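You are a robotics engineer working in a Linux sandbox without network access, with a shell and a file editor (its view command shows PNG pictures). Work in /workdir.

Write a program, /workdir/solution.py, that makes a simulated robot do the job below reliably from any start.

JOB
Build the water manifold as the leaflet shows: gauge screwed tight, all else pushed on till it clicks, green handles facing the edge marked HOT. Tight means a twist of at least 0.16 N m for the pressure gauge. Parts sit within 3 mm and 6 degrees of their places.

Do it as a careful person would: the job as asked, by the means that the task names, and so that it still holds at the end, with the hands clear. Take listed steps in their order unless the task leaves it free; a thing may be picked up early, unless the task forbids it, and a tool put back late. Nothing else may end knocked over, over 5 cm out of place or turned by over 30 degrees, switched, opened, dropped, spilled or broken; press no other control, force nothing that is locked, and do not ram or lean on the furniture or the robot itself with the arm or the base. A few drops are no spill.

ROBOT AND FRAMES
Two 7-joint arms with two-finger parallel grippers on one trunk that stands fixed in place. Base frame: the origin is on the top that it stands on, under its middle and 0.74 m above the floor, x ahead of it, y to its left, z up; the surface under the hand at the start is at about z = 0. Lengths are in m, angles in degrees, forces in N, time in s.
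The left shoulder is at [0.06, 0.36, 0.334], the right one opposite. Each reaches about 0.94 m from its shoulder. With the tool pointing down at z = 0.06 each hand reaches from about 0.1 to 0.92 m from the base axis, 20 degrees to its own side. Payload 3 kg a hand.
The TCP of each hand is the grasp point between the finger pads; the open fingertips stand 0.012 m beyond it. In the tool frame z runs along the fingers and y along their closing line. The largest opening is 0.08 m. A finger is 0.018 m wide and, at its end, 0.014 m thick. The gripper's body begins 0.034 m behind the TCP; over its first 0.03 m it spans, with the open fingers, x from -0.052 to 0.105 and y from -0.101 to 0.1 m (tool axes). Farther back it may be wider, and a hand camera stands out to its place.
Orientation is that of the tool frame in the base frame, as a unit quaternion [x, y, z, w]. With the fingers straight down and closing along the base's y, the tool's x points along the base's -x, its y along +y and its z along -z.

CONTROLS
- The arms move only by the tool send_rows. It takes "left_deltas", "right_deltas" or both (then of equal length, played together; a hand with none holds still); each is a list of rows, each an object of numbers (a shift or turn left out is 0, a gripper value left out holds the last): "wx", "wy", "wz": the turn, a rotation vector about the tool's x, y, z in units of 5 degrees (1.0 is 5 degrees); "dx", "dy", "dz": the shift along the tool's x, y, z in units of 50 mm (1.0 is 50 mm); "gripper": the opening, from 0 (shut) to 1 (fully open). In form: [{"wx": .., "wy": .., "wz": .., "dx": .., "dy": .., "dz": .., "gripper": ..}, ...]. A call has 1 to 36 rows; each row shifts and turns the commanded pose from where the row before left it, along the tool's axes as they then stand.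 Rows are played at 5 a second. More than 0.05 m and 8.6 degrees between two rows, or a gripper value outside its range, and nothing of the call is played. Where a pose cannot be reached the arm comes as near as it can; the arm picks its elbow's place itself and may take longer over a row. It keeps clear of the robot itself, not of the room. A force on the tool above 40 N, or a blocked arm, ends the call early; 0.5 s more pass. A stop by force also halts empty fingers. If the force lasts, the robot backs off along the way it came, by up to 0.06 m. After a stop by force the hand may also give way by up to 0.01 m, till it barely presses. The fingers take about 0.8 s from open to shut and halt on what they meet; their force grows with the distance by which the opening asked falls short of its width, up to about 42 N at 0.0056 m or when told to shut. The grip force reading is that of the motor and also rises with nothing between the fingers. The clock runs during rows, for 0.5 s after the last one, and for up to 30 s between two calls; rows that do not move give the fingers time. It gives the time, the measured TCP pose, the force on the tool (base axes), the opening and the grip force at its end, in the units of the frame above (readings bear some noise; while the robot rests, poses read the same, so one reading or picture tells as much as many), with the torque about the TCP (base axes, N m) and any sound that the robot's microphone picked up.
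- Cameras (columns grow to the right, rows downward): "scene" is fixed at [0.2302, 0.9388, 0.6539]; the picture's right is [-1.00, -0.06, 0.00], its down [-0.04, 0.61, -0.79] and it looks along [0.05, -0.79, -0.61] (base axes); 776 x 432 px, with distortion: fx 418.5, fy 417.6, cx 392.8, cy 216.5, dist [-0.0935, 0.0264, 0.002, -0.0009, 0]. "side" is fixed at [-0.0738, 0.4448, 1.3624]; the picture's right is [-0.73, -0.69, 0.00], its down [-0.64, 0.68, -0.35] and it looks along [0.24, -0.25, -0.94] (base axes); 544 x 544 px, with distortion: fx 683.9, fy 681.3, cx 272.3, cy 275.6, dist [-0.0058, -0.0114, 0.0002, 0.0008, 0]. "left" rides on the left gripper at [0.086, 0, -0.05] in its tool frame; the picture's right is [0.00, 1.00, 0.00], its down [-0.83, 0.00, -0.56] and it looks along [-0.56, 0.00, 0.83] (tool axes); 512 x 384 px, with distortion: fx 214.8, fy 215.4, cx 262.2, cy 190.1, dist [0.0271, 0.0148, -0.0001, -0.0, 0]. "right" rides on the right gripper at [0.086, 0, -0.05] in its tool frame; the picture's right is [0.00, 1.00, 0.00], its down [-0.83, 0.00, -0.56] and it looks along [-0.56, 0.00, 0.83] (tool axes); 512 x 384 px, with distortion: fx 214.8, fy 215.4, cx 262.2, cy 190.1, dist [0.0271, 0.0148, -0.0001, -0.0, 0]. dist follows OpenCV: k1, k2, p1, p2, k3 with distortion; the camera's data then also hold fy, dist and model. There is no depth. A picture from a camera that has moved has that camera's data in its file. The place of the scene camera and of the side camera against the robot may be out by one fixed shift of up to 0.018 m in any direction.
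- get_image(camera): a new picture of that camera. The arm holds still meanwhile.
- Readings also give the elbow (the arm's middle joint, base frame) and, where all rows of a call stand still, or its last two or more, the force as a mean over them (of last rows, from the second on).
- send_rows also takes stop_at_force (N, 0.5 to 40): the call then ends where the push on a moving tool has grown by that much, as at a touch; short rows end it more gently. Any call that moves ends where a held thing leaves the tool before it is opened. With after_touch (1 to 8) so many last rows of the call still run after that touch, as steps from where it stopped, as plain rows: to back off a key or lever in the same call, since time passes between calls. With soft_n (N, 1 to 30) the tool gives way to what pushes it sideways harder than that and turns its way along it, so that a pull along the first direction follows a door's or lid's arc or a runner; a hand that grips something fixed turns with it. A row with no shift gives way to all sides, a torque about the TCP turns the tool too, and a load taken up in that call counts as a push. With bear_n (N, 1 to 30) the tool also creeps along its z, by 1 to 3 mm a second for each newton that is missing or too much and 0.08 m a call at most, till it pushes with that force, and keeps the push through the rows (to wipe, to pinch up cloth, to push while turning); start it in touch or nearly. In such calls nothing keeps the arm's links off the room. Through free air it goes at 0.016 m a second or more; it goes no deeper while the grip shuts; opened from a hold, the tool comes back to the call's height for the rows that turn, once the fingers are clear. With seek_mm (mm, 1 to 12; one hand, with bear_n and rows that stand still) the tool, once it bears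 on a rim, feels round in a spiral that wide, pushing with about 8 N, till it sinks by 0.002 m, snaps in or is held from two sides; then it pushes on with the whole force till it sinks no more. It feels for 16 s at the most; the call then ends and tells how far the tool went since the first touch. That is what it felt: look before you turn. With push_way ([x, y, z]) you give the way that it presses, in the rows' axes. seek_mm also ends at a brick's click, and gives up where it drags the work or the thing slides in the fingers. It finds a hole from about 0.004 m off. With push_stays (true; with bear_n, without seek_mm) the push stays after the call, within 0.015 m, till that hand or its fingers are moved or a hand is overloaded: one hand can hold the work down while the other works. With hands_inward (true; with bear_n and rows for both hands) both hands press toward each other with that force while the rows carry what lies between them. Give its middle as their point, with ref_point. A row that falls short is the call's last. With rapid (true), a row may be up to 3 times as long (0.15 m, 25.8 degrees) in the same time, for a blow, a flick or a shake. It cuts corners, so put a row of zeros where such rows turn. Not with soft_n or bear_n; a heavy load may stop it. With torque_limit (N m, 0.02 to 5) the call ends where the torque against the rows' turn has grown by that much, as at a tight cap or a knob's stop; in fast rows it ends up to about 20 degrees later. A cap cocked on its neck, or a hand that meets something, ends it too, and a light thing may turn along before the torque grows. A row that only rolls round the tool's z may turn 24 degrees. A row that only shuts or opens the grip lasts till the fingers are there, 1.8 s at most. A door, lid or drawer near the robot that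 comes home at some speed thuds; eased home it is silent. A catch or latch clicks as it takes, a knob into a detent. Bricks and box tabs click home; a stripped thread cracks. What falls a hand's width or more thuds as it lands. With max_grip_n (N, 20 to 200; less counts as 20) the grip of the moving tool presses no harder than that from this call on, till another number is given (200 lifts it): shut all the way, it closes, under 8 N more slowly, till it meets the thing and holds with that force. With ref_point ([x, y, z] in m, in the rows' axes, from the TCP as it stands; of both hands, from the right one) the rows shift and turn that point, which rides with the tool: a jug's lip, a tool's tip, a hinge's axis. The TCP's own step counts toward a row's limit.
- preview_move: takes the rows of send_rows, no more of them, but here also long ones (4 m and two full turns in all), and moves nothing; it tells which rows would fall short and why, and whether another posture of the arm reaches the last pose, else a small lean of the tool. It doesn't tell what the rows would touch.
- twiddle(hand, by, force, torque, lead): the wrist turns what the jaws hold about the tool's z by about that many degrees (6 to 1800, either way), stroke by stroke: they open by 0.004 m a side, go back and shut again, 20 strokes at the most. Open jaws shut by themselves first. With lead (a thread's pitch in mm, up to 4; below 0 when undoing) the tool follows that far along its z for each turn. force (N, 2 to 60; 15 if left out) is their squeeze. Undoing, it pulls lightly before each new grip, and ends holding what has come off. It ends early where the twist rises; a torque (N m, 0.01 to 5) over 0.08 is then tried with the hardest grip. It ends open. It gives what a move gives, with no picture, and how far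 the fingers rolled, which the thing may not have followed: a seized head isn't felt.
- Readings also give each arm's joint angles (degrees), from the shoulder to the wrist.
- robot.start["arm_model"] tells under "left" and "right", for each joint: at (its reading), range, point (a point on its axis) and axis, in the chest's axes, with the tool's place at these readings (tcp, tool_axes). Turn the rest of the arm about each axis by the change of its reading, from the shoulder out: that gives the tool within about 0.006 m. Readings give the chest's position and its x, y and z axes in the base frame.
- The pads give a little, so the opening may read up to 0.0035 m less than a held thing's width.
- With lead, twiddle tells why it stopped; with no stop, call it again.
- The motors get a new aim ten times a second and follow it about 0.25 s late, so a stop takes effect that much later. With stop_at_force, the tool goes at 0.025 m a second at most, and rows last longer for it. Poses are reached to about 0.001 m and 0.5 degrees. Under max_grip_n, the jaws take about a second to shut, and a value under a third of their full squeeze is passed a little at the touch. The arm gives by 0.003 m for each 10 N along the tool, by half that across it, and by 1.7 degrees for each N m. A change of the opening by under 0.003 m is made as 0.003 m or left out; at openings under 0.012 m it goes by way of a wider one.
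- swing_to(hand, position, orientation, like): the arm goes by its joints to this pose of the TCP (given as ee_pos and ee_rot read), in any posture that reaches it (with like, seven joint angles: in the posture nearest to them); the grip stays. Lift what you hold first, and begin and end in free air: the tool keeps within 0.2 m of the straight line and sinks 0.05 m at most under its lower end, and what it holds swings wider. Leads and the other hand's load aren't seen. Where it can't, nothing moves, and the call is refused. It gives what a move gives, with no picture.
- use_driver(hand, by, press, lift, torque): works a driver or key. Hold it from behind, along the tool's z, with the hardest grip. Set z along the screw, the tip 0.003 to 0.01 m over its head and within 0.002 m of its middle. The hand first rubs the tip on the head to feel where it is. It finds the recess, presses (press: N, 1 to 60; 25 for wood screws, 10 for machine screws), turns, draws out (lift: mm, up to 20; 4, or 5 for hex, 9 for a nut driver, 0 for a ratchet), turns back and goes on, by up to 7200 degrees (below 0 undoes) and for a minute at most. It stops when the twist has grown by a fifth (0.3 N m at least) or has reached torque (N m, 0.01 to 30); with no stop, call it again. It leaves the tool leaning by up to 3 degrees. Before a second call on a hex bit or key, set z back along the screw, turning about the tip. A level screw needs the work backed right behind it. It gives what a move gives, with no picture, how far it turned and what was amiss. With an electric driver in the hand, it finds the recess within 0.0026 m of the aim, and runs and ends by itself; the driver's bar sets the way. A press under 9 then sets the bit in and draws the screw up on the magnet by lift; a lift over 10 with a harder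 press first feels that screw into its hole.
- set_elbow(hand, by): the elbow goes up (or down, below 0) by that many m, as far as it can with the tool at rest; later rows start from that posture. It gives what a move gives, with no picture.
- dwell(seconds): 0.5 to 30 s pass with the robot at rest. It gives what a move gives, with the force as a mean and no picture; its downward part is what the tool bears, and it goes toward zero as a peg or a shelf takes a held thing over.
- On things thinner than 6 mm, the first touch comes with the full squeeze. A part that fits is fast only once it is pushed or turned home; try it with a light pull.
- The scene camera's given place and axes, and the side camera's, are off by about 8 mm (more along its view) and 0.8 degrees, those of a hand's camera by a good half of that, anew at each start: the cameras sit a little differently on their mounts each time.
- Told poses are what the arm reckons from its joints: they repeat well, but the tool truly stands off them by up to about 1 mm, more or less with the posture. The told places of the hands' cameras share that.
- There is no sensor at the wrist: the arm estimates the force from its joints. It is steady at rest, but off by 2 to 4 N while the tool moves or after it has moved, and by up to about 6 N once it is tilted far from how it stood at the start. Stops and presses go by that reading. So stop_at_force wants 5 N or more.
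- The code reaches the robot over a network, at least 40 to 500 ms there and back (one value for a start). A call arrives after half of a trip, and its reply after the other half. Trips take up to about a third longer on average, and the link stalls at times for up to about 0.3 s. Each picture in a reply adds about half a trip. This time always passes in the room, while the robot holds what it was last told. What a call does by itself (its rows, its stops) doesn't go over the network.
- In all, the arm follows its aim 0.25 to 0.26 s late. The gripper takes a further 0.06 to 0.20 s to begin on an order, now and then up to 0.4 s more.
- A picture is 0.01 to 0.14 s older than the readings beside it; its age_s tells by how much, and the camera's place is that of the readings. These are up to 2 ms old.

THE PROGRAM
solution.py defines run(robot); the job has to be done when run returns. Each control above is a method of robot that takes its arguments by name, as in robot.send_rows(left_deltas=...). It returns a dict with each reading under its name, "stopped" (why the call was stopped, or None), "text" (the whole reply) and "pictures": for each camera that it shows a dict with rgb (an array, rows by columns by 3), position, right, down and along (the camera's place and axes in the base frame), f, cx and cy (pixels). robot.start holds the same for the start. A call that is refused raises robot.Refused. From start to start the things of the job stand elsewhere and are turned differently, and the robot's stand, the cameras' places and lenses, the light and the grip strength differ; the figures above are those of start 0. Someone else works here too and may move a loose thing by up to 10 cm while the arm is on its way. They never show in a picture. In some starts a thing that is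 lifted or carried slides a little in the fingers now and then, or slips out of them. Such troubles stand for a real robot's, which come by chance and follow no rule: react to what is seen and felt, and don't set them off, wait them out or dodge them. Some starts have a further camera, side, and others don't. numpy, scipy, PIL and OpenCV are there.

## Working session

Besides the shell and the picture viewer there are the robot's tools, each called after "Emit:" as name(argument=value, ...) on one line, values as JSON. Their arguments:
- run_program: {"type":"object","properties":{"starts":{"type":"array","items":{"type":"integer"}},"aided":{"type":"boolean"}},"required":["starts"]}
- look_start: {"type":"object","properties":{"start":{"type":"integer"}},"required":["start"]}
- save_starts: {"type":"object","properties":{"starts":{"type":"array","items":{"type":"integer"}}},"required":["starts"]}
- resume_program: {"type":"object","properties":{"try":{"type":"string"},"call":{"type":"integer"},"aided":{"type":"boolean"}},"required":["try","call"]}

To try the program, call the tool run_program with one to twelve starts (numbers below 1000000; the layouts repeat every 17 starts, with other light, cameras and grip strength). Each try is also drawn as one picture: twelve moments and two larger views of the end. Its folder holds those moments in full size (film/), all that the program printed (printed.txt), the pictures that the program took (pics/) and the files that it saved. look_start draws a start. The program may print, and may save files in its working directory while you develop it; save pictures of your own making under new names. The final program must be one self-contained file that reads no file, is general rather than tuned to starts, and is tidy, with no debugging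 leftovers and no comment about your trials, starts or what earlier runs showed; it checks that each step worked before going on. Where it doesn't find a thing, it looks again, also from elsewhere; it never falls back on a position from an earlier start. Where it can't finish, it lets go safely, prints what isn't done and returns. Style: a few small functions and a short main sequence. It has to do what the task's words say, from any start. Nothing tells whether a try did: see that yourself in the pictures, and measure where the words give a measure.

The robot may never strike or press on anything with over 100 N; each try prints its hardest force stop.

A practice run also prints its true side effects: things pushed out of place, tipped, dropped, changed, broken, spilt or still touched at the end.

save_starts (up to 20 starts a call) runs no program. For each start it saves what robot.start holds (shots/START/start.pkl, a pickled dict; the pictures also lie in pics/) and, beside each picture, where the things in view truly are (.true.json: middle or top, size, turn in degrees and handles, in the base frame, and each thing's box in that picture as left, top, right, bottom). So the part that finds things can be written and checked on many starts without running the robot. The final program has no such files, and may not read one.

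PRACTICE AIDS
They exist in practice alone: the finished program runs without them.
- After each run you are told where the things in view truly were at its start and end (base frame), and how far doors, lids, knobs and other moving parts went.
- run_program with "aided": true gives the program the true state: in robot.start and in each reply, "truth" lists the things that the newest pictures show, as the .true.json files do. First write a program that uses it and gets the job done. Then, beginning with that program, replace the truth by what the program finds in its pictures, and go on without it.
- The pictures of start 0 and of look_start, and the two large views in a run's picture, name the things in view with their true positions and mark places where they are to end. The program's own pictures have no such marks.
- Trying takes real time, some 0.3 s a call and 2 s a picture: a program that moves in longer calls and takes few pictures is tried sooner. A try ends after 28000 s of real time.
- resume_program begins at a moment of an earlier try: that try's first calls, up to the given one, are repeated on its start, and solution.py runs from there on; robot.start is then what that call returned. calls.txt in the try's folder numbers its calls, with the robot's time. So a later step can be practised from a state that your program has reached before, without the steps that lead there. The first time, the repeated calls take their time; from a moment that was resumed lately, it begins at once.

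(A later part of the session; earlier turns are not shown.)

```bash
cd /workdir && cat src/60_plan.py src/70_work.py
```

```text
# ---------------------------------------------------------------- planning a move

FINGER_ROOM, HOVER, STRIDE = 0.008, 0.03, 0.03


@dataclass
class Station:
    """Tool frames that the arm can follow in straight lines from a posture: from above down to the work, or on."""
    track: np.ndarray
    joints: np.ndarray
    cost: float

    @property
    def tool(self):
        return self.track[3]


@dataclass
class Move:
    """An arm's grasp on a part that suits a goal."""
    arm: Arm
    part: Part
    grasp: Station
    cost: float


def open_for(kind):
    return 2 * (kind.body[0] + FINGER_ROOM)


def lift(part):
    return 0.055 if part.tilt < 10 and part.kind not in (VALVE, STOP) else 0.07


def descent(tool, rise):
    return [shifted(tool, height * UP) for height in np.linspace(rise, 0, 4)]


def best_station(arm, tracks, costs, balls, solids, near=None):
    """The best of the tracks that the arm can follow with these balls on its tool, or None."""
    if not len(tracks):
        return None
    tracks = np.array(tracks)
    ends = [carried(balls, tracks[:, k]) for k in {3, tracks.shape[1] - 1}]
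    room = np.min([gap for at in ends for gap in (room_gap(at, solids), ball_gap(at[:, :len(hand_balls(0))], FEET) - FOOT_ROOM)], 0)
    costs = costs + 150 * np.maximum(0.008 - room, 0)
    stations = []
    for k in np.argsort(costs):
        if room[k] > 0.002 and len(stations) < 3:
            joints, cost = arm.posture_for(tracks[k], balls, solids, near=near)
            if joints is not None:
                stations.append(Station(tracks[k], joints, cost + costs[k]))
    return min(stations, key=lambda station: station.cost, default=None)


def grasps(part):
    """Groups of tool frames that hold a part, with what speaks against each group; a group holds it alike."""
    kind, axes = part.kind, part.frame[:3, :3]
    if part.tilt < 12:
        heights, leans = [kind.grip_at], [0] if kind is GAUGE else [0, 15, 30, -15, -30, 42, -42]
    elif part.tilt > 168:
        heights, leans = [0.008, 0.036] if kind is GAUGE else [kind.length - kind.grip_at], [0, 30, 45, 60, -20, -28]
    else:
        heights, leans = [kind.grip_at] + {VALVE: [0.058], STOP: [0.015]}.get(kind, []), [0, 20, 35, 45, -20, -28]
    for height, lean in itertools.product(heights, leans):
        centre = placed(part.frame, height * UP)
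        lowest = 0.0145 * np.cos(np.radians(lean)) + 0.0095 * np.sin(np.radians(abs(lean)))
        centre[2] = max(centre[2], (part.balls() @ [0, 0, 1, -1]).min() + lowest, lowest)
        against = 0.015 * abs(lean) + 0.4 * (lean < 0) + 1.0 * (abs(lean) > 30 and part.tilt < 12)
        if 12 <= part.tilt <= 168:
            for yaw in (0, 180):
                yield [pose(centre, attitude(heading(axes[:, 2]) + yaw, lean))], against
        elif kind.handle:
            for spin, cost in ((0, 0), (20, 0.8), (-20, 0.8), (35, 1.5), (-35, 1.5), (180, 3), (150, 4), (210, 4)):
                yield [pose(centre, attitude(heading(-axes[:, 0]) + spin, lean))], against + cost
        else:
            yield [pose(centre, attitude(yaw, lean)) for yaw in range(0, 360, 10)], against


def seat(arm, load, place, near=None):
    """The station at which a load, given in the tool's frame, sits at its place."""
    kind, balls = load.kind, hand_balls(open_for(load.kind))
    if kind is GAUGE:
        if angle_between(load.frame[:3, 2], -UP) > 3 or norm(load.middle[:2]) > 0.0025:
            return None
        balls = np.vstack([np.c_[balls[:, :3] @ turn(UP, spin), balls[:, 3]] for spin in range(0, 360, 30)])
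    tools = [place.frame(arm.board) @ level(np.zeros(3), spin) @ inverse(load.frame)
             for spin in ([0] if kind.handle else range(0, 360, 15))]
    costs = np.array([0.004 * angle_between(tool[:3, 0], -arm.board[:3, 0]) + 0.04 * max(angle_between(tool[:3, 2], -UP) - 32, 0)
                      for tool in tools])
    return best_station(arm, [descent(tool, place.depth + HOVER) for tool in tools], costs, balls, arm.bench.solids(but=place.part), near)


def rest(arm, load, spots, near=None):
    """The station at which a load can be set down: upright if it may be, in an empty hole of its rack or on a spot."""
    kind, bench = load.kind, arm.bench
    rests = [(hole.foot, 0, 0) for hole in bench.holes if hole.kind is kind and room_over(hole.foot, bench.things()) > 0.012]
    tilts = [0] * (kind is not GAUGE) + [90, -90, 100, -100, 108, -108, 180] * (180 in kind.tilts)
    rests += [(spot, tilt, 1 + abs(tilt) / 20 + rank / 10) for rank, spot in enumerate(spots) for tilt in tilts]
    held_tilt = heading((attitude(0) @ load.frame[:3, 2])[[2, 0]])
    tracks, costs = [], []
    for (spot, tilt, cost), yaw in itertools.product(rests, range(0, 360, 20)):
        axes = attitude(yaw, tilt - held_tilt)
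        handle, _, along = (axes @ load.frame[:3, :3]).T
        if axes[2, 2] < -0.25 and not (kind.handle and handle[2] < -0.3):
            foot = spot + kind.at_rest(abs(tilt), heading(along), kind.length / 2)[:3, 3]
            tracks.append(descent(pose(foot - axes @ load.foot, axes), 0.06))
            costs.append(cost + (0.01 * angle_between(handle, -bench.board[:3, 0]) if kind.handle else 0))
    return best_station(arm, tracks, np.array(costs), hand_balls(open_for(kind)), bench.solids(), near)


def open_spots(bench, point):
    """A few points of the table that lie in the open, apart from each other and near the given one."""
    points = grid(bench.board, (0.2, 0.42), 0.01)
    points, spots = points[bench.in_the_open(points)], []
    while len(points) and len(spots) < 6:
        spots.append(points[norm(points - point, axis=1).argmin()])
        points = points[norm(points - spots[-1], axis=1) > 0.07]
    return spots


def ways_out(bench, part):
    """(way, gain): the ways in which a push brings a part nearer to open table, and by how much of the push."""
    spacing, reach = 0.005, part.kind.radius + 0.003
    points = grid(level(part.middle * FLAT), 0.3, spacing)
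    room = room_over(points, bench.racks + bench.things(but=part))
    left = np.where(bench.in_the_open(points, but=part), 0.0, 9.0)
    for _ in range(90):
        beside = ndimage.grey_erosion(left, structure=-norm(grid(np.eye(4), spacing, spacing), axis=-1))
        left = np.minimum(left, beside + 0.03 * ramp(room, reach + 0.004, reach - 0.004))
    middle, ways = len(points) // 2, []
    for yaw in range(0, 360, 15):
        way = turn(UP, yaw)[:, 0]
        cells = (middle + np.outer(np.linspace(0, STRIDE, 7), way[:2]) / spacing).T
        ahead, room_ahead = (ndimage.map_coordinates(values, cells, order=1) for values in (left, room))
        if room_ahead.min() >= min(room_ahead[0], reach) - 0.001 and ahead[-1] < ahead[0]:
            ways.append((way, min((ahead[0] - ahead[-1]) / STRIDE, 1)))
    return ways


def shove(arm, load, part, ways, near=None):
    """The station from which a long load, with its foot low behind a part, pushes the part along one of the ways."""
    tracks, costs = [], []
    for (way, gain), yaw, lean in itertools.product(ways, range(0, 360, 15), range(-45, 50, 15)):
        axes = attitude(yaw, lean)
        along = axes @ load.frame[:3, 2]
        if along[2] > 0.75 and -0.55 < along @ way < 0.05:
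            behind = ((part.balls()[:, :3] - part.middle) @ -way + part.balls()[:, 3]).max() + load.kind.radius + 0.005
            foot = part.middle * FLAT - behind * way + (0.004 + load.kind.radius * norm(along[:2])) * UP
            foot -= 0.005 * (along - (along @ way) * way) * FLAT
            tool = pose(foot - axes @ load.foot, axes)
            tracks.append(descent(tool, 0.05) + [shifted(tool, k * (STRIDE + 0.005) * way) for k in (0.5, 1)])
            costs.append(4 * (1 - gain) + norm(along[:2]) + 0.5 * abs(axes[:, 0] @ way))
    balls = np.vstack([hand_balls(2 * load.kind.body[0]), load.balls()])
    return best_station(arm, tracks, np.array(costs), balls, arm.bench.solids(but=part), near)


def plan(bench, parts, goals):
    """The easiest move that takes one of the parts so that one of the goals can be met, or None.

    A goal gives the station for an arm and its load, or None; earlier goals are preferred.
    """
    best, stations = None, {}
    options = [(against + norm(part.foot - FOOT[arm.hand]) + 0.5 * np.allclose(arm.joints, PARKED[arm.hand], atol=10), arm, part, tools)
               for part in parts for tools, against in grasps(part) for arm in bench.arms.values()]
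    for against, arm, part, tools in sorted(options, key=lambda option: option[0]):
        if best and against + 1.2 > best.cost:
            break
        grasp = best_station(arm, [descent(tool, lift(part)) for tool in tools], 0, hand_balls(open_for(part.kind)), bench.solids())
        if grasp is None:
            continue
        load = Part(part.kind, inverse(grasp.tool) @ part.frame)
        for rank, goal in enumerate(goals):
            key = (arm, goal, part.kind, *np.round(load.frame[:3, [2, 3, 0 if part.kind.handle else 2]], 3).ravel())
            if key not in stations:
                stations[key] = goal(arm, load)
            if stations[key]:
                cost = against + grasp.cost + stations[key].cost + rank + 0.002 * np.abs(grasp.joints - stations[key].joints).sum()
                if best is None or cost < best.cost:
                    best = Move(arm, part, grasp, cost)
    return best


# ---------------------------------------------------------------- handling the parts

PUSH = 31  # N: what a push fit is pressed with
TIGHT, THREAD_LEAD = 0.28, 1.4  # N m, and mm a turn
HANDLE_SLACK = 3.5  # degrees
EASY = 7  # the cost of a move that needs no awkward posture


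def grip(move):
    """Closes the fingers on a part, going by one more look from above it."""
    arm, part, kind, bench = move.arm, move.part, move.part.kind, move.arm.bench
    arm.set_opening(open_for(kind))
    arm.travel(move.grasp.joints)
    picture = arm.look()
    spin = 5 if kind.handle or 12 < part.tilt < 168 else 0
    frame, score = refine(kind, part.frame, [picture], level(part.middle), [.002, .002, 0, 0, 0, spin])
    note("hover", kind.name, score, part.foot, frame=frame)
    if score < LIKELY:
        bench.lose(part)
    for other in bench.loose:
        if other is not part and bench.gone(other, [picture]):
            bench.lose(other)
    tool = frame @ inverse(part.frame) @ move.grasp.tool
    part.frame = frame
    arm.line(shifted(tool, lift(part) * UP))
    arm.ease_to(tool)
    arm.set_opening(0)
    if not 0.008 < arm.opening < 2 * kind.radius + 0.003:
        arm.set_opening(open_for(kind))
        bench.lose(part)
    bench.forget(part)
    arm.load = Part(kind, inverse(arm.tool) @ frame)
    arm.load.frame[1, 3] = 0


def pick(move):
    grip(move)
    move.arm.ease_to(shifted(move.arm.aim, lift(move.part) * UP))


def let_go(arm, rise):
    kind, arm.load = arm.load.kind, None
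    arm.set_opening(max(arm.opening, open_for(kind)))
    arm.rise(rise)


def bring(arm, station, depth):
    """Carries the load to just over a station's hole, looking whether it has slid. Gives the tool's frame with it home."""
    kind, hold = arm.load.kind, arm.load.frame
    arm.travel(station.joints)
    pictures = [arm.look().of_load()]
    arm.ease_to(shifted(station.tool, (depth + 0.012) * UP))
    pictures.append(arm.look().of_load())
    pivot = pose(np.zeros(3), np.transpose([np.cross([0, 1, 0], hold[:3, 2]), [0, 1, 0], hold[:3, 2]]))
    seen, _ = refine(kind, hold, pictures, pivot, [.002, .0007, .002, .7, 3, 4 * bool(kind.handle)], lenient=1)
    slide = inverse(hold) @ seen
    slid = norm(slide[:3, 3] * [1, 1, 0.6]) > 0.0025 or Rot.from_matrix(slide[:3, :3]).magnitude() > np.radians(3.5)
    note_load(arm, pivot, hold, seen, slid)
    if slid:
        arm.load.frame = seen
    return station.tool @ hold @ inverse(arm.load.frame)


def feel_in(arm):
    """Feels round for the hole under the load."""
    arm.send([{"dx": 0.0}] * 3, bear_n=8, seek_mm=4, push_way=(arm.tool[:3, :3].T @ -UP).tolist())


def press(arm, place, home):
    """Pushes the load down a little at a time, giving way sideways: hard only once it is in. True if it clicks."""
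    at_rest = arm.force
    for _ in range(16):
        push, left = arm.force - at_rest, arm.tool[2, 3] - home[2, 3]
        limit = PUSH + 2 * min(place.tries, 2) if left < place.depth - 0.007 else GENTLE + 3
        if push[2] > limit or left < -0.006:
            break
        aside = 0.0001 * push * FLAT * (norm(push[:2]) > 3)
        reply = arm.line(shifted(arm.aim, aside - min(0.0003 * (limit + 3 - push[2]), 0.007) * UP), step=0.002)
        if "snap" in reply["text"] or "click" in reply["text"]:
            return True
        if reply["stopped"]:
            break
    return False


def push_on(arm, place, home):
    """Pushes the load home; where it lands on the rim, it is tried a little to each side."""
    for aside in [np.zeros(3)] + [0.003 * way for way in unit(home[:3, [0, 0, 1, 1]].T * FLAT) * [[1], [-1], [1], [-1]]]:
        arm.ease_to(shifted(home, aside + (place.depth + 0.003) * UP))
        place.fast = press(arm, place, home)
        note("pushed", place.fast, (arm.tool[:3, 3] - home[:3, 3]) * 1e3)
        if place.fast or arm.tool[2, 3] - home[2, 3] < place.depth - 0.008:
            return tug(arm, place)
        arm.line(shifted(arm.tool, 0.006 * UP))
    raise Trouble("the %s does not go on" % place)


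def tug(arm, place):
    """Takes the push off, and tries the part with a light pull."""
    height = arm.tool[2, 3]
    arm.line(shifted(arm.tool, 0.003 * UP))
    place.fast &= arm.tool[2, 3] - height < 0.0025


def screw_in(arm, place, home):
    """Sets the gauge into its socket and turns it till it is tight."""
    if seat(arm, arm.load, place) is None:
        raise Trouble("the gauge sits askew in the fingers")
    arm.ease_to(shifted(home, (place.depth + 0.004) * UP))
    arm.line(home, step=0.003, stop_at_force=6)
    feel_in(arm)
    if arm.tool[2, 3] - home[2, 3] > place.depth - 0.0015:
        raise Trouble("the gauge does not go into its socket")
    tighten(arm, place)


def tighten(arm, place):
    for _ in range(4):
        place.fast = bool(arm.read(arm.robot.twiddle(hand=arm.hand, by=720, lead=THREAD_LEAD, torque=TIGHT))["stopped"])
        if place.fast:
            break


def leave(arm, place):
    """Lets go of a part at its place, and looks whether it sits right."""
    kind, frame = place.kind, place.frame(arm.board)
    place.part, place.tries = Part(kind, frame), place.tries + 1
    let_go(arm, place.depth + HOVER)
    askew = 0
    if kind.handle:
        pictures = [arm.look()] + arm.bench.views_of(place.part.middle, 0.15, [FROM_ABOVE])
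        place.part, _ = fitted_to(kind, frame, pictures)
        askew = angle_between(place.part.frame[:3, 0], frame[:3, 0])
        note("handle", askew, frame=place.part.frame)
    place.done = place.fast and askew < HANDLE_SLACK


def fit(arm, places):
    """Fits the load at whichever of the places suits best."""
    seats = [(seat(arm, arm.load, place, arm.joints), rank, place) for rank, place in enumerate(places)]
    if not any(station for station, _, _ in seats):
        raise Trouble("there is no room for the hand at the %s" % places[0])
    station, _, place = min((s for s in seats if s[0]), key=lambda s: s[0].cost + s[1])
    note("fit", arm.hand, place)
    (screw_in if place.kind is GAUGE else push_on)(arm, place, bring(arm, station, place.depth))
    leave(arm, place)


def correct(bench, place):
    """Takes hold of a part at its place again, to turn its handle right or to make it fast."""
    move = plan(bench, [place.part], [partial(seat, place=place)])
    if move is None:
        raise Trouble("there is no room for the hand at the %s" % place)
    arm = move.arm
    note("correct", arm.hand, place)
    grip(move)
    if place.kind.handle:
        arm.line(pose(arm.aim[:3, 3], place.frame(arm.board)[:3, :3] @ arm.load.frame[:3, :3].T), stop_at_force=2 * GENTLE)
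    if place.kind is GAUGE:
        tighten(arm, place)
    elif not place.fast:
        place.fast = press(arm, place, arm.tool)
        tug(arm, place)
    leave(arm, place)


def put_down(arm):
    """Sets the load down: in its rack, or on open table."""
    bench, kind = arm.bench, arm.load.kind
    station = rest(arm, arm.load, open_spots(bench, arm.tool[:3, 3]), arm.joints)
    if station is None:
        raise Trouble("there is no room to put the %s down" % kind.name)
    part = Part(kind, station.tool @ arm.load.frame)
    note("put down", part.foot, part.tilt)
    in_rack = room_over(part.foot, bench.racks) < 0
    home = bring(arm, station, 0.02 * in_rack)
    arm.line(shifted(home, -0.004 * UP), step=0.002, stop_at_force=6)
    if in_rack and arm.tool[2, 3] - home[2, 3] > 0.006:
        feel_in(arm)
    if arm.tool[2, 3] - home[2, 3] > 0.006:
        bench.holes = [hole for hole in bench.holes if kind is GAUGE or norm(hole.foot - part.foot) > 0.01]
        raise Trouble("the %s does not go down" % kind.name)
    if part.tilt < 12:
        bench.loose.append(Part(kind, level(part.foot, heading(part.frame[:3, 0]))))
    else:
        bench.lost_at = part.middle * FLAT
    let_go(arm, 0.07)


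def nudge(bench, part, goals):
    """Pushes a part that no hand can take toward open table till one can, with a long part for a stick."""
    sticks = [other for other in bench.loose if other is not part and other.kind.length >= 0.1 and other.tilt < 12]
    move = plan(bench, sticks, [partial(shove, part=part, ways=ways_out(bench, part))])
    if move is None:
        bench.lose(part)
    arm = move.arm
    note("stick", arm.hand, move.part.kind.name)
    pick(move)
    while station := shove(arm, arm.load, part, ways_out(bench, part), arm.joints):
        arm.travel(station.joints)
        arm.ease_to(station.tool)
        arm.line(station.track[-1], step=0.003, stop_at_force=GENTLE)
        way = unit(station.track[-1][:3, 3] - station.tool[:3, 3])
        arm.line(shifted(arm.aim, -0.004 * way))
        arm.rise(0.05)
        picture, before = arm.look(), part.foot
        frames = likely_frames(part.kind, round(part.tilt), [picture], grid(level((part.middle + STRIDE * way) * FLAT), 0.035, 0.002))
        found = parts_seen(part.kind, frames, [picture], 2)
        if not found or found[0][1] < LIKELY:
            bench.lose(part)
        part.frame = found[0][0].frame
        note("nudged", before, way, found[0][1], frame=part.frame)
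        move = plan(bench, [part], goals)
        note("then", move and move.cost)
        if (part.foot - before) @ way < 0.003 or move and move.cost < EASY:
            break
    put_down(arm)
```

```bash
cd /workdir && cat src/80_main.py src/90_log.py; cat mk.sh lg.sh ed.py dev.py; ls; ls runs
```

```text
# ---------------------------------------------------------------- the job

def advance(bench, places):
    """Does the next thing that brings these places nearer to being done."""
    parts = [part for part in bench.loose if part.kind is places[0].kind]
    seats = [partial(seat, place=place) for place in places]
    if holders := [arm for arm in bench.arms.values() if arm.load]:
        put_down(holders[0])
    elif any(map(bench.missing, KINDS)):
        bench.search()
    elif begun := [place for place in places if place.part]:
        correct(bench, begun[0])
    elif move := plan(bench, parts, seats):
        pick(move)
        fit(move.arm, places)
    elif move := plan(bench, parts, [partial(rest, spots=open_spots(bench, parts[0].foot))]):
        pick(move)
        put_down(move.arm)
    else:
        nudge(bench, parts[0], seats)


def back_off(bench):
    """After a setback, takes the hands up and away from whatever they are near."""
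    for arm in bench.arms.values():
        if room_gap(carried(arm.tool_balls(), arm.tool[None]), bench.solids())[0] < 0.02:
            arm.rise(0.05)


def complete(bench, places):
    """Works through one step of the leaflet."""
    setbacks = 0
    for _ in range(40):
        left = [place for place in places if not place.done]
        if not left:
            return
        try:
            if setbacks and bench.upset:
                bench.upset = False
                back_off(bench)
            advance(bench, left)
        except Trouble as trouble:
            print("Setback:", trouble)
            note("TROUBLE", trouble)
            setbacks, bench.upset = setbacks + 1, True
            if setbacks > 8:
                break
    raise Trouble("a step of the leaflet cannot be finished")


def run(robot):
    bench = Bench(robot)
    try:
        bench.survey()
        note("stock", len(bench.loose))
        for places in bench.steps:
            complete(bench, places)
    except Trouble as trouble:
        print("Stopping:", trouble)
    for arm in bench.arms.values():
        arm.travel(PARKED[arm.hand])
    print("Not done:", ", ".join(str(place) for place in bench.places if not place.done) or "nothing")


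# ---- development only
import time, traceback, pickle
np.set_printoptions(suppress=True, linewidth=220, precision=3)
LOG = open("log.txt", "w"); TRUTH = []; PICS = [0]; SAVE = []
def near_truth(mid, kind=None):
    ts = [t for t in TRUTH if kind is None or all(w in t["name"] for w in kind.name.split())]
    t = min(ts, key=lambda t: norm(np.array(t["centre"]) - mid), default=None)
    return t if t and norm(np.array(t["centre"]) - mid) < .06 else None
def note(*a, frame=None):
    a = [round(float(x), 3) if isinstance(x, (float, np.floating)) else x for x in a]
    if frame is not None:
        a += ["| est", (frame[:3, 3] * 1e3).round(1), round(heading(frame[:3, 0]) + 90, 1)]
        t = near_truth(frame[:3, 3] + .03 * frame[:3, 2])
        if t: a += ["true", t["name"][-8:], (np.array(t["centre"]) * 1e3).round(1), t.get("yaw"), t.get("tilt", "")]
    print("##", *a, file=LOG, flush=True)
def note_off(arm, joints):
    if np.abs(arm.joints - joints).max() > 12: note("OFF", arm.hand, joints.round(), (arm.joints - joints).round())
def note_found(found):
    for part, score in found[:4]: note("found", part.kind.name, score, "mid", (part.middle * 1e3).round(1), "axis", part.frame[:3, 2].round(2), "x", part.frame[:3, 0].round(2))
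    note("odd", [(t["name"][-8:], t["centre"], t.get("yaw"), t.get("tilt")) for t in TRUTH if t.get("tilt", 0) > 8])
def note_load(arm, pivot, hold, seen, slid):
    k = arm.load.kind; ch = inverse(pivot) @ seen @ inverse(hold) @ pivot; mid = np.array([.0055 * bool(k.handle), 0, k.length / 2])
    a = ["load", k.name, "SLID" * bool(slid), "foot", ((seen - hold)[:3, 3] @ pivot[:3, :3] * 1e3).round(1), "mid", ((placed(seen, mid) - placed(hold, mid)) @ pivot[:3, :3] * 1e3).round(1), "rot", Rot.from_matrix(ch[:3, :3]).as_rotvec(degrees=True).round(1)]
    fr = arm.tool @ hold; t = near_truth(placed(fr, mid), k)
    if t: a += ["TRUE", ((np.array(t["centre"]) - placed(fr, mid)) @ (arm.tool @ pivot)[:3, :3] * 1e3).round(1), round((t["yaw"] - heading(fr[:3, 0]) - 90 + 180) % 360 - 180) if k.handle else "", "tilt", t.get("tilt")]
    note(*a)
class Logged:
    def __init__(s, r): s.r = r; s.start = r.start; s.Refused = r.Refused; s.n = 0
    def __getattr__(s, name):
        def call(**k):
            s.n += 1
            try: rep = getattr(s.r, name)(**k)
            except s.r.Refused as e:
                print(s.n, name, "REFUSED", e, file=LOG, flush=True); raise
            if rep.get("truth"): TRUTH[:] = rep["truth"]; SAVE.append((s.n, name, rep["truth"])); pickle.dump(SAVE, open("truth.pkl", "wb"))
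            if name == "get_image":
                PICS[0] += 1; print(s.n, "pic", PICS[0], k["camera"], file=LOG, flush=True); return rep
            h = k.get("hand") or ("left" if "left_deltas" in k else "right")
            ex = [l.replace("the force on the tool changed by as much as was asked", "FORCE").split("; the commanded")[0][:200] for l in rep["text"].split("\n") if not l.startswith(("left", "right", "chest", "time_s", "stops so far"))]
            o = {a: b for a, b in k.items() if a not in ("hand", "position", "orientation", "like", "push_way") and "deltas" not in a}
            g = [r["gripper"] for r in k.get(h + "_deltas", []) if "gripper" in r]
            if name != "swing_to" or rep["stopped"]:
                print(s.n, name[:4], h[0], o or "", "g%.2f" % g[-1] if g else "", "t%.0f" % rep["time_s"], (np.array(rep[h + "_ee_pos"]) * 1e3).round(1), "F", np.array(rep[h + "_force"]).round(1), "w", rep[h + "_width"], rep[h + "_grip_force"], ex or "", file=LOG, flush=True)
            elif ex: print(s.n, "swing", ex, file=LOG, flush=True)
            return rep
        return call
_run = run
def run(robot):
    t = time.process_time()
    try: _run(Logged(robot))
    except BaseException:
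        traceback.print_exc(file=LOG); print("CRASH", traceback.format_exc()[-300:])
    print("cpu", round(time.process_time() - t), file=LOG, flush=True)
#!/bin/bash
# usage: mk.sh file...   (concatenate into solution.py)
cat "$@" > /workdir/solution.py
#!/bin/bash
# compact log view: lg.sh run [pattern]
grep -v " pic " runs/$1/log.txt | sed -e "s/'the \(left\|right\) tool went since the first touch//" -e 's/stopped in row [0-9]* (\(left\|right\) hand)://' -e "s/'stop_at_force'/saf/" -e 's/  */ /g' -e "s/'stops so far[^']*'//" | grep -E "${2:-.}" | cut -c1-${3:-200}
def sub(f,a,b):
    f='/workdir/src/'+f+'.py';s=open(f).read();assert s.count(a)==1,(f,s.count(a),a);open(f,'w').write(s.replace(a,b))
def between(f,a,b,new):
    f='/workdir/src/'+f+'.py';s=open(f).read();i=s.index(a);j=s.index(b,i) if b else len(s);open(f,'w').write(s[:i]+new+s[j:])
import glob
exec(''.join(open(f).read() for f in sorted(glob.glob('/workdir/src/[0-8]*.py'))))
np.set_printoptions(suppress=True,linewidth=200,precision=3)
A=np.array
import json,types,pickle,time
MOUNT=None
def load_run(d,skip0=True):
    global MOUNT
    st=pickle.load(open('/workdir/shots/0/start.pkl','rb'));p=st['pictures']['right']
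    MOUNT=pose([.0864,0,-.0505],np.transpose([[0,1,0],[-.827,0,-.562],[-.562,0,.827]]))
    arms={h:types.SimpleNamespace(hand=h,mount_error=np.zeros(6),opening=.08,tool=None) for h in HANDS};P=[]
    for f in sorted(glob.glob(d+'/pics/*t.png')):
        if skip0 and '/000_' in f:continue
        j=json.load(open(f[:-4]+'.json'));j['rgb']=cv2.imread(f)[:,:,::-1];a=arms[f[:-4].split('_')[-1]]
        a.tool=pose(j['position'],np.transpose([j['right'],j['down'],j['along']]))@np.linalg.inv(MOUNT)
        P.append(Picture(j,a));P[-1].name=f
    return arms,P
def show(ims,cols,name='a',sc=1):
    ims=[np.dstack([i]*3)*255 if i.ndim==2 else (i[...,::-1]*118 if i.dtype!=np.uint8 else i) for i in ims]
    h=max(i.shape[0] for i in ims)+1;w=max(i.shape[1] for i in ims)+1;M=np.zeros((h*((len(ims)+cols-1)//cols),w*cols,3),'u1')
    for k,i in enumerate(ims):r,c=divmod(k,cols);M[r*h:r*h+i.shape[0],c*w:c*w+i.shape[1]]=i.clip(0,255)
    cv2.imwrite(f'/workdir/v/{name}.png',cv2.resize(M,None,fx=sc,fy=sc,interpolation=cv2.INTER_AREA if sc<1 else cv2.INTER_NEAREST))
def truth(s):
    import fake;return fake.Fake(s%17,globals()).start['truth']
def overlay(p,lines,centre,half=60,sc=4,dots=()):
    c=p.project(centre).round().astype(int);M=np.float32([[sc,0,-(c[0]-half)*sc],[0,sc,-(c[1]-half)*sc]])
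    im=cv2.warpAffine((p.rgb[...,::-1]*118).clip(0,255).astype('u1'),M,(2*half*sc,2*half*sc),flags=cv2.INTER_CUBIC)
    for l in lines:
        u=(p.project(l)-c+half)*sc
        if np.abs(u).max()<9000:cv2.polylines(im,[(u*16).astype(np.int32)],False,(255,255,0),1,cv2.LINE_AA,4)
    for d,col in dots:
        for u in ((p.project(d)-c+half)*sc).reshape(-1,2):cv2.circle(im,tuple(int(x) for x in u.clip(-99,9999)),1,col,-1)
    return im
def circ(F,z,r):
    t=np.linspace(0,2*np.pi,50);return placed(F,np.c_[r*np.cos(t),r*np.sin(t),z+0*t])
E11=np.r_[A([9.06,.81,8.54])/1e3,np.radians([.21,-.02,.3])]
ba.py
bf.py
cal.pkl
dev.py
dry.py
dump.py
ed.py
fake.py
geo.py
ih.py
ih2.py
inhand.pkl
kin.py
kin2.py
kinpart.py
leaf.pkl
lg.sh
log.txt
mk.sh
mont.py
ov.py
p1.py
p2.py
p3.py
p4.py
p5.py
p5lib.py
p6.py
p7.py
p8.py
pics
plib.py
runs
shots
slides.py
solution.py
src
src_v1
start0
t.py
t1.txt
t2.py
t2.txt
tplan.py
v
x1.py
002_start0
003_start0
004_start11
005_start11
006_start11
007_start11
008_start11
009_start11
010_start11
011_start11
012_start11
013_start17
013_start18
013_start19
013_start20
013_start21
013_start22
013_start23
013_start24
013_start27
013_start32
014_start1
015_start2
015_start3
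015_start4
015_start6
016_start6
017_start12
017_start35
017_start36
017_start7
017_start8
017_start9
018_start0
018_start4
```

```bash
cd /workdir && grep -h "REFUSED" runs/018_start4/log.txt | cut -d' ' -f2- | cut -c1-250 | sort | uniq -c | sort -rn | head; grep "## REF" runs/018_start4/log.txt | awk '!s[$0]++' | head -60; grep -c "## REF" runs/018_start0/log.txt; cat tplan.py fake.py
```

```text
    108 swing_to REFUSED it found no way there; nothing moved
## REF left [-6.0, -37.0, -44.0, 167.0, -39.0, 44.0, -40.0] [26.0, -60.0, -83.0, 165.0, -75.0, 63.0, -41.0]
## REF left [10.0, -49.0, -64.0, 166.0, -58.0, 54.0, -40.0] [26.0, -60.0, -83.0, 165.0, -75.0, 63.0, -41.0]
## REF left [17.0, -52.0, -72.0, 166.0, -64.0, 56.0, -42.0] [26.0, -60.0, -83.0, 165.0, -75.0, 63.0, -41.0]
## REF left [20.0, -53.0, -77.0, 166.0, -68.0, 56.0, -42.0] [26.0, -60.0, -83.0, 165.0, -75.0, 63.0, -41.0]
## REF left [20.0, -53.0, -77.0, 166.0, -68.0, 56.0, -42.0] [23.0, -57.0, -80.0, 165.0, -71.0, 60.0, -42.0]
## REF left [20.0, -53.0, -77.0, 166.0, -68.0, 56.0, -42.0] [22.0, -55.0, -78.0, 165.0, -70.0, 58.0, -42.0]
## REF left [20.0, -53.0, -77.0, 166.0, -68.0, 56.0, -42.0] [25.0, -66.0, -80.0, 165.0, -74.0, 70.0, -41.0]
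## REF left [20.0, -53.0, -77.0, 166.0, -68.0, 56.0, -42.0] [23.0, -60.0, -79.0, 165.0, -71.0, 63.0, -42.0]
## REF left [20.0, -53.0, -77.0, 166.0, -68.0, 56.0, -42.0] [21.0, -56.0, -78.0, 165.0, -69.0, 60.0, -42.0]
## REF left [-7.0, -38.0, -44.0, 168.0, -40.0, 45.0, 40.0] [30.0, -62.0, -83.0, 166.0, -76.0, 65.0, 15.0]
## REF left [10.0, -48.0, -62.0, 168.0, -56.0, 52.0, 26.0] [30.0, -62.0, -83.0, 166.0, -76.0, 65.0, 15.0]
## REF left [18.0, -52.0, -70.0, 167.0, -63.0, 55.0, 19.0] [30.0, -62.0, -83.0, 166.0, -76.0, 65.0, 15.0]
## REF left [18.0, -52.0, -70.0, 167.0, -63.0, 55.0, 19.0] [24.0, -57.0, -77.0, 167.0, -70.0, 60.0, 17.0]
## REF left [19.0, -51.0, -72.0, 168.0, -64.0, 54.0, 16.0] [24.0, -57.0, -77.0, 167.0, -70.0, 60.0, 17.0]
## REF left [19.0, -51.0, -72.0, 168.0, -64.0, 54.0, 16.0] [30.0, -62.0, -83.0, 166.0, -76.0, 65.0, 15.0]
## REF left [19.0, -51.0, -72.0, 168.0, -64.0, 54.0, 16.0] [25.0, -56.0, -77.0, 167.0, -70.0, 59.0, 16.0]
## REF left [19.0, -51.0, -72.0, 168.0, -64.0, 54.0, 16.0] [22.0, -53.0, -75.0, 167.0, -67.0, 57.0, 16.0]
## REF left [15.0, -54.0, -64.0, 167.0, -58.0, 59.0, 13.0] [30.0, -62.0, -83.0, 166.0, -76.0, 65.0, 15.0]
## REF left [21.0, -54.0, -72.0, 167.0, -65.0, 58.0, 13.0] [30.0, -62.0, -83.0, 166.0, -76.0, 65.0, 15.0]
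## REF left [21.0, -54.0, -72.0, 167.0, -65.0, 58.0, 13.0] [25.0, -58.0, -77.0, 167.0, -70.0, 61.0, 14.0]
## REF left [18.0, -51.0, -67.0, 161.0, -45.0, 68.0, 14.0] [19.0, -88.0, -81.0, 164.0, -81.0, 91.0, 3.0]
## REF left [18.0, -67.0, -73.0, 163.0, -62.0, 77.0, 7.0] [19.0, -88.0, -81.0, 164.0, -81.0, 91.0, 3.0]
## REF left [18.0, -75.0, -76.0, 163.0, -70.0, 82.0, 4.0] [19.0, -88.0, -81.0, 164.0, -81.0, 91.0, 3.0]
## REF left [17.0, -77.0, -78.0, 164.0, -73.0, 82.0, 3.0] [19.0, -88.0, -81.0, 164.0, -81.0, 91.0, 3.0]
## REF left [17.0, -77.0, -78.0, 164.0, -74.0, 82.0, 2.0] [19.0, -88.0, -81.0, 164.0, -81.0, 91.0, 3.0]
## REF left [17.0, -78.0, -79.0, 164.0, -75.0, 81.0, 1.0] [19.0, -88.0, -81.0, 164.0, -81.0, 91.0, 3.0]
## REF left [17.0, -77.0, -79.0, 164.0, -75.0, 81.0, 1.0] [19.0, -88.0, -81.0, 164.0, -81.0, 91.0, 3.0]
## REF left [-8.0, -40.0, -35.0, 148.0, -36.0, 74.0, 61.0] [9.0, -87.0, -79.0, 167.0, -72.0, 103.0, 27.0]
## REF left [-0.0, -63.0, -57.0, 158.0, -54.0, 88.0, 44.0] [9.0, -87.0, -79.0, 167.0, -72.0, 103.0, 27.0]
## REF left [6.0, -78.0, -69.0, 162.0, -64.0, 98.0, 36.0] [9.0, -87.0, -79.0, 167.0, -72.0, 103.0, 27.0]
## REF left [7.0, -84.0, -74.0, 165.0, -69.0, 102.0, 32.0] [9.0, -87.0, -79.0, 167.0, -72.0, 103.0, 27.0]
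## REF left [7.0, -80.0, -76.0, 166.0, -68.0, 97.0, 28.0] [9.0, -87.0, -79.0, 167.0, -72.0, 103.0, 27.0]
## REF left [7.0, -80.0, -76.0, 166.0, -68.0, 97.0, 28.0] [8.0, -84.0, -78.0, 167.0, -70.0, 100.0, 27.0]
## REF left [7.0, -80.0, -76.0, 166.0, -68.0, 97.0, 28.0] [7.0, -82.0, -77.0, 167.0, -69.0, 99.0, 28.0]
## REF left [9.0, -86.0, -70.0, 166.0, -63.0, 104.0, 26.0] [9.0, -87.0, -79.0, 167.0, -72.0, 103.0, 27.0]
## REF left [9.0, -87.0, -75.0, 167.0, -68.0, 104.0, 27.0] [9.0, -87.0, -79.0, 167.0, -72.0, 103.0, 27.0]
## REF left [9.0, -87.0, -75.0, 167.0, -68.0, 104.0, 27.0] [9.0, -87.0, -77.0, 167.0, -70.0, 103.0, 27.0]
## REF left [2.0, -80.0, -79.0, 166.0, -66.0, 93.0, 47.0] [-3.0, -86.0, -82.0, 166.0, -67.0, 95.0, 63.0]
## REF left [-2.0, -78.0, -79.0, 166.0, -64.0, 90.0, 53.0] [-3.0, -86.0, -82.0, 166.0, -67.0, 95.0, 63.0]
## REF left [-4.0, -76.0, -79.0, 166.0, -64.0, 88.0, 56.0] [-3.0, -86.0, -82.0, 166.0, -67.0, 95.0, 63.0]
## REF left [-4.0, -76.0, -79.0, 166.0, -63.0, 87.0, 58.0] [-3.0, -86.0, -82.0, 166.0, -67.0, 95.0, 63.0]
## REF left [-5.0, -76.0, -79.0, 167.0, -63.0, 87.0, 59.0] [-3.0, -86.0, -82.0, 166.0, -67.0, 95.0, 63.0]
## REF left [-5.0, -76.0, -79.0, 167.0, -63.0, 87.0, 59.0] [-4.0, -81.0, -80.0, 166.0, -65.0, 91.0, 61.0]
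## REF left [-6.0, -74.0, -78.0, 167.0, -62.0, 84.0, 58.0] [-4.0, -81.0, -80.0, 166.0, -65.0, 91.0, 61.0]
## REF left [-7.0, -72.0, -66.0, 162.0, -50.0, 88.0, 56.0] [4.0, -50.0, -95.0, 165.0, -67.0, 58.0, 55.0]
## REF left [-2.0, -61.0, -81.0, 164.0, -58.0, 73.0, 56.0] [4.0, -50.0, -95.0, 165.0, -67.0, 58.0, 55.0]
## REF left [1.0, -54.0, -88.0, 165.0, -61.0, 65.0, 54.0] [4.0, -50.0, -95.0, 165.0, -67.0, 58.0, 55.0]
## REF left [1.0, -54.0, -88.0, 165.0, -61.0, 65.0, 54.0] [2.0, -52.0, -91.0, 165.0, -64.0, 61.0, 55.0]
## REF left [1.0, -54.0, -88.0, 165.0, -61.0, 65.0, 54.0] [2.0, -53.0, -89.0, 165.0, -63.0, 63.0, 55.0]
## REF left [1.0, -54.0, -88.0, 165.0, -61.0, 65.0, 54.0] [-2.0, -57.0, -87.0, 166.0, -64.0, 67.0, 55.0]
## REF left [1.0, -54.0, -88.0, 165.0, -61.0, 65.0, 54.0] [-1.0, -56.0, -87.0, 165.0, -63.0, 66.0, 55.0]
## REF left [-0.0, -51.0, -86.0, 165.0, -59.0, 62.0, 53.0] [-1.0, -56.0, -87.0, 165.0, -63.0, 66.0, 55.0]
## REF left [-0.0, -51.0, -86.0, 165.0, -59.0, 62.0, 53.0] [4.0, -50.0, -95.0, 165.0, -67.0, 58.0, 55.0]
## REF left [-0.0, -51.0, -86.0, 165.0, -59.0, 62.0, 53.0] [2.0, -51.0, -91.0, 165.0, -63.0, 60.0, 54.0]
## REF left [-0.0, -51.0, -86.0, 165.0, -59.0, 62.0, 53.0] [1.0, -51.0, -89.0, 165.0, -61.0, 61.0, 53.0]
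## REF left [-18.0, -38.0, -79.0, 161.0, -36.0, 23.0, 32.0] [5.0, -39.0, -93.0, 166.0, -59.0, 49.0, 51.0]
## REF left [-7.0, -36.0, -85.0, 164.0, -44.0, 34.0, 39.0] [5.0, -39.0, -93.0, 166.0, -59.0, 49.0, 51.0]
## REF left [-1.0, -35.0, -88.0, 166.0, -48.0, 39.0, 43.0] [5.0, -39.0, -93.0, 166.0, -59.0, 49.0, 51.0]
## REF left [1.0, -34.0, -89.0, 167.0, -51.0, 42.0, 45.0] [5.0, -39.0, -93.0, 166.0, -59.0, 49.0, 51.0]
## REF left [1.0, -34.0, -89.0, 167.0, -51.0, 42.0, 45.0] [3.0, -37.0, -91.0, 167.0, -55.0, 45.0, 48.0]
12
from dev import *
import fake,sys
def note(*a,**k):pass
import dev;dev.note=note
def world(s):
    r=fake.Fake(s,globals());b=Bench(r);b.unseen=[]
    for a in b.arms.values():a.board=level(A([.315,.19,0]));a.read(r.put(a.hand,PARKED[a.hand]))
    R=turn(UP,0)@turn([0,1,0],30);L=pickle.load(open('leaf.pkl','rb'))
    b.fixtures=board_solids(b.board)+[Box(*L[s]) if s in L else Box(A([.5,.2,0])+R@[.06,0,.155],R,(.064,.17,.155))]
    for t in r.start['truth']:
        k=next(k for k in KINDS if all(w in t['name'] for w in k.name.split()));R=turn(UP,t['yaw']-90)
        b.loose.append(Part(k,pose(A(t['centre'])*[1,1,0]-.0055*R[:,0]*(k is VALVE),R)))
    b.loose.append(Part(GAUGE,level(A([.37,-.195,.008]))))
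    if b.missing(STOP):b.loose.append(Part(STOP,level(A([.42,.45,0]))))
    b.holes=[Part(p.kind,p.frame) for p in b.loose if p.kind not in(VALVE,STOP)]
    b.racks=[Box(p.foot*[1,1,0],np.eye(3),(.028,.028,.02)) for p in b.holes]
    return b
def att(T):
    R=T[:3,:3];return round(np.degrees(np.arctan2(-R[0,1],R[1,1]))),round(np.degrees(np.arcsin(R[2,0])))
def held(m):return Part(m.part.kind,inverse(m.grasp.tool)@m.part.frame)
def sim(b,steps,o):
    for places in steps:
      for _ in range(12):
        left=[p for p in places if not p.done]
        if not left:break
        parts=[p for p in b.loose if p.kind is places[0].kind];seats=[partial(seat,place=p) for p in left];m=plan(b,parts,seats)
        if m:
            ld=held(m);b.forget(m.part);ss=[(seat(m.arm,ld,p,m.grasp.joints),k,p) for k,p in enumerate(left)];st,_,pl=min((s for s in ss if s[0]),key=lambda s:s[0].cost+s[1])
            o.append(f'{m.arm.hand[0]}{pl.bar[0]}{pl.number}{att(m.grasp.tool)}>{att(st.tool)}'.replace(' ','')+(f'[{m.grasp.cost:.1f},{st.cost:.1f}]' if max(m.grasp.cost,st.cost)>2.5 else ''))
            pl.part=Part(pl.kind,pl.frame(b.board));pl.done=True;m.arm.joints=st.joints;m.arm.other.joints=PARKED[m.arm.other.hand];continue
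        m=plan(b,parts,[partial(rest,spots=open_spots(b,parts[0].foot))])
        if m:
            ld=held(m);b.forget(m.part);st=rest(m.arm,ld,open_spots(b,m.part.foot),m.grasp.joints);p=Part(ld.kind,st.tool@ld.frame)
            if 80<p.tilt<120:
                F=ld.kind.at_rest(90,heading(p.frame[:3,2]),ld.kind.length/2)@level(np.zeros(3),65);p=Part(ld.kind,shifted(F,p.middle*FLAT))
            b.loose.append(p);o.append(f'REST{m.arm.hand[0]}{att(m.grasp.tool)}>{att(st.tool)}@{(p.foot[:2]*1e3).round()}t{p.tilt:.0f}'.replace(' ',''));continue
        part=parts[0];sticks=[x for x in b.loose if x is not part and x.kind.length>=.1]
        m=plan(b,sticks,[partial(shove,part=part,ways=ways_out(b,part))])
        if not m:o.append(f'FAIL {(part.foot*1e3).round()}');b.forget(part);left[0].done=True;continue
        ld=held(m);b.forget(m.part);o.append(f'STICK {m.arm.hand[0]} {ld.kind.name}{att(m.grasp.tool)} {(part.foot[:2]*1e3).round()}');j=m.grasp.joints
        for _ in range(12):
            st=shove(m.arm,ld,part,ways_out(b,part),j)
            if not st:o.append('stuck');break
            w=unit(st.track[-1][:3,3]-st.tool[:3,3]);part.frame=shifted(part.frame,w*STRIDE);j=st.joints;a=st.tool[:3,:3]@ld.frame[:3,2]
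            o.append(f'>{heading(w):.0f}{att(st.tool)}t{angle_between(a,UP):.0f}c{st.cost:.1f}'.replace(' ',''))
            if plan(b,[part],seats):break
        o.append(f'{(part.foot[:2]*1e3).round()}');b.loose.append(m.part)
if __name__=='__main__':
  n=int(sys.argv[1])
  for s in map(int,sys.argv[2:]):
    b=world(s);o=[];t=time.time();sim(b,b.steps[:n],o)
    print(s,round(time.time()-t),' '.join(o),flush=True)
import pickle,json,numpy as np
class Fake:
    """kinematics-only stand-in"""
    class Refused(Exception):pass
    def __init__(s,n,G):
        s.G=G;s.start=pickle.load(open(f'/workdir/shots/{n}/start.pkl','rb'))
        tr={}
        import glob
        for f in glob.glob(f'/workdir/shots/{n}/**/*.true.json',recursive=True):
            d=json.load(open(f));d=d if isinstance(d,list) else d.get('things',d)
            for t in d:
                c=t.get('centre') or t.get('middle');tr[tuple(np.round(c,3))]=dict(t,centre=c)
        s.start['truth']=list(tr.values());s.r=dict(s.start);s.r['stopped']=None;s.r['text']='';s.calls=0
    def put(s,h,j):
        f=s.G['link_frames'](h,j)[0,7];s.r=dict(s.r);s.calls+=1
        s.r[h+'_joint angles']=list(j);s.r[h+'_ee_pos']=f[:3,3].tolist();s.r[h+'_ee_rot']=s.G['Rot'].from_matrix(f[:3,:3]).as_quat().tolist();s.r['time_s']+=1.5;return s.r
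    def swing_to(s,hand,position,orientation,like):return s.put(hand,np.array(like))
    def get_image(s,camera):return {}
    def twiddle(s,**k):return s.r
    def send_rows(s,**k):
        G=s.G
        for h in('left','right'):
            if h+'_deltas' in k:
                j=np.array(s.r[h+'_joint angles']);f=G['link_frames'](h,j)[0,7];p,R=f[:3,3].copy(),f[:3,:3]
                for r in k[h+'_deltas']:
                    p=p+R@np.array([r.get(a,0) for a in('dx','dy','dz')])*.05;R=R@G['Rot'].from_rotvec(np.array([r.get(a,0) for a in('wx','wy','wz')])*5,degrees=True).as_matrix()
                    if 'gripper' in r:s.r=dict(s.r);s.r[h+'_width']=max(r['gripper']*.08,.026)
                    J=G['postures'](h,p,R);d=np.nan_to_num(np.abs(J-j).sum(1),nan=1e9);j=J[d.argmin()]
                s.put(h,j)
        return s.r
```

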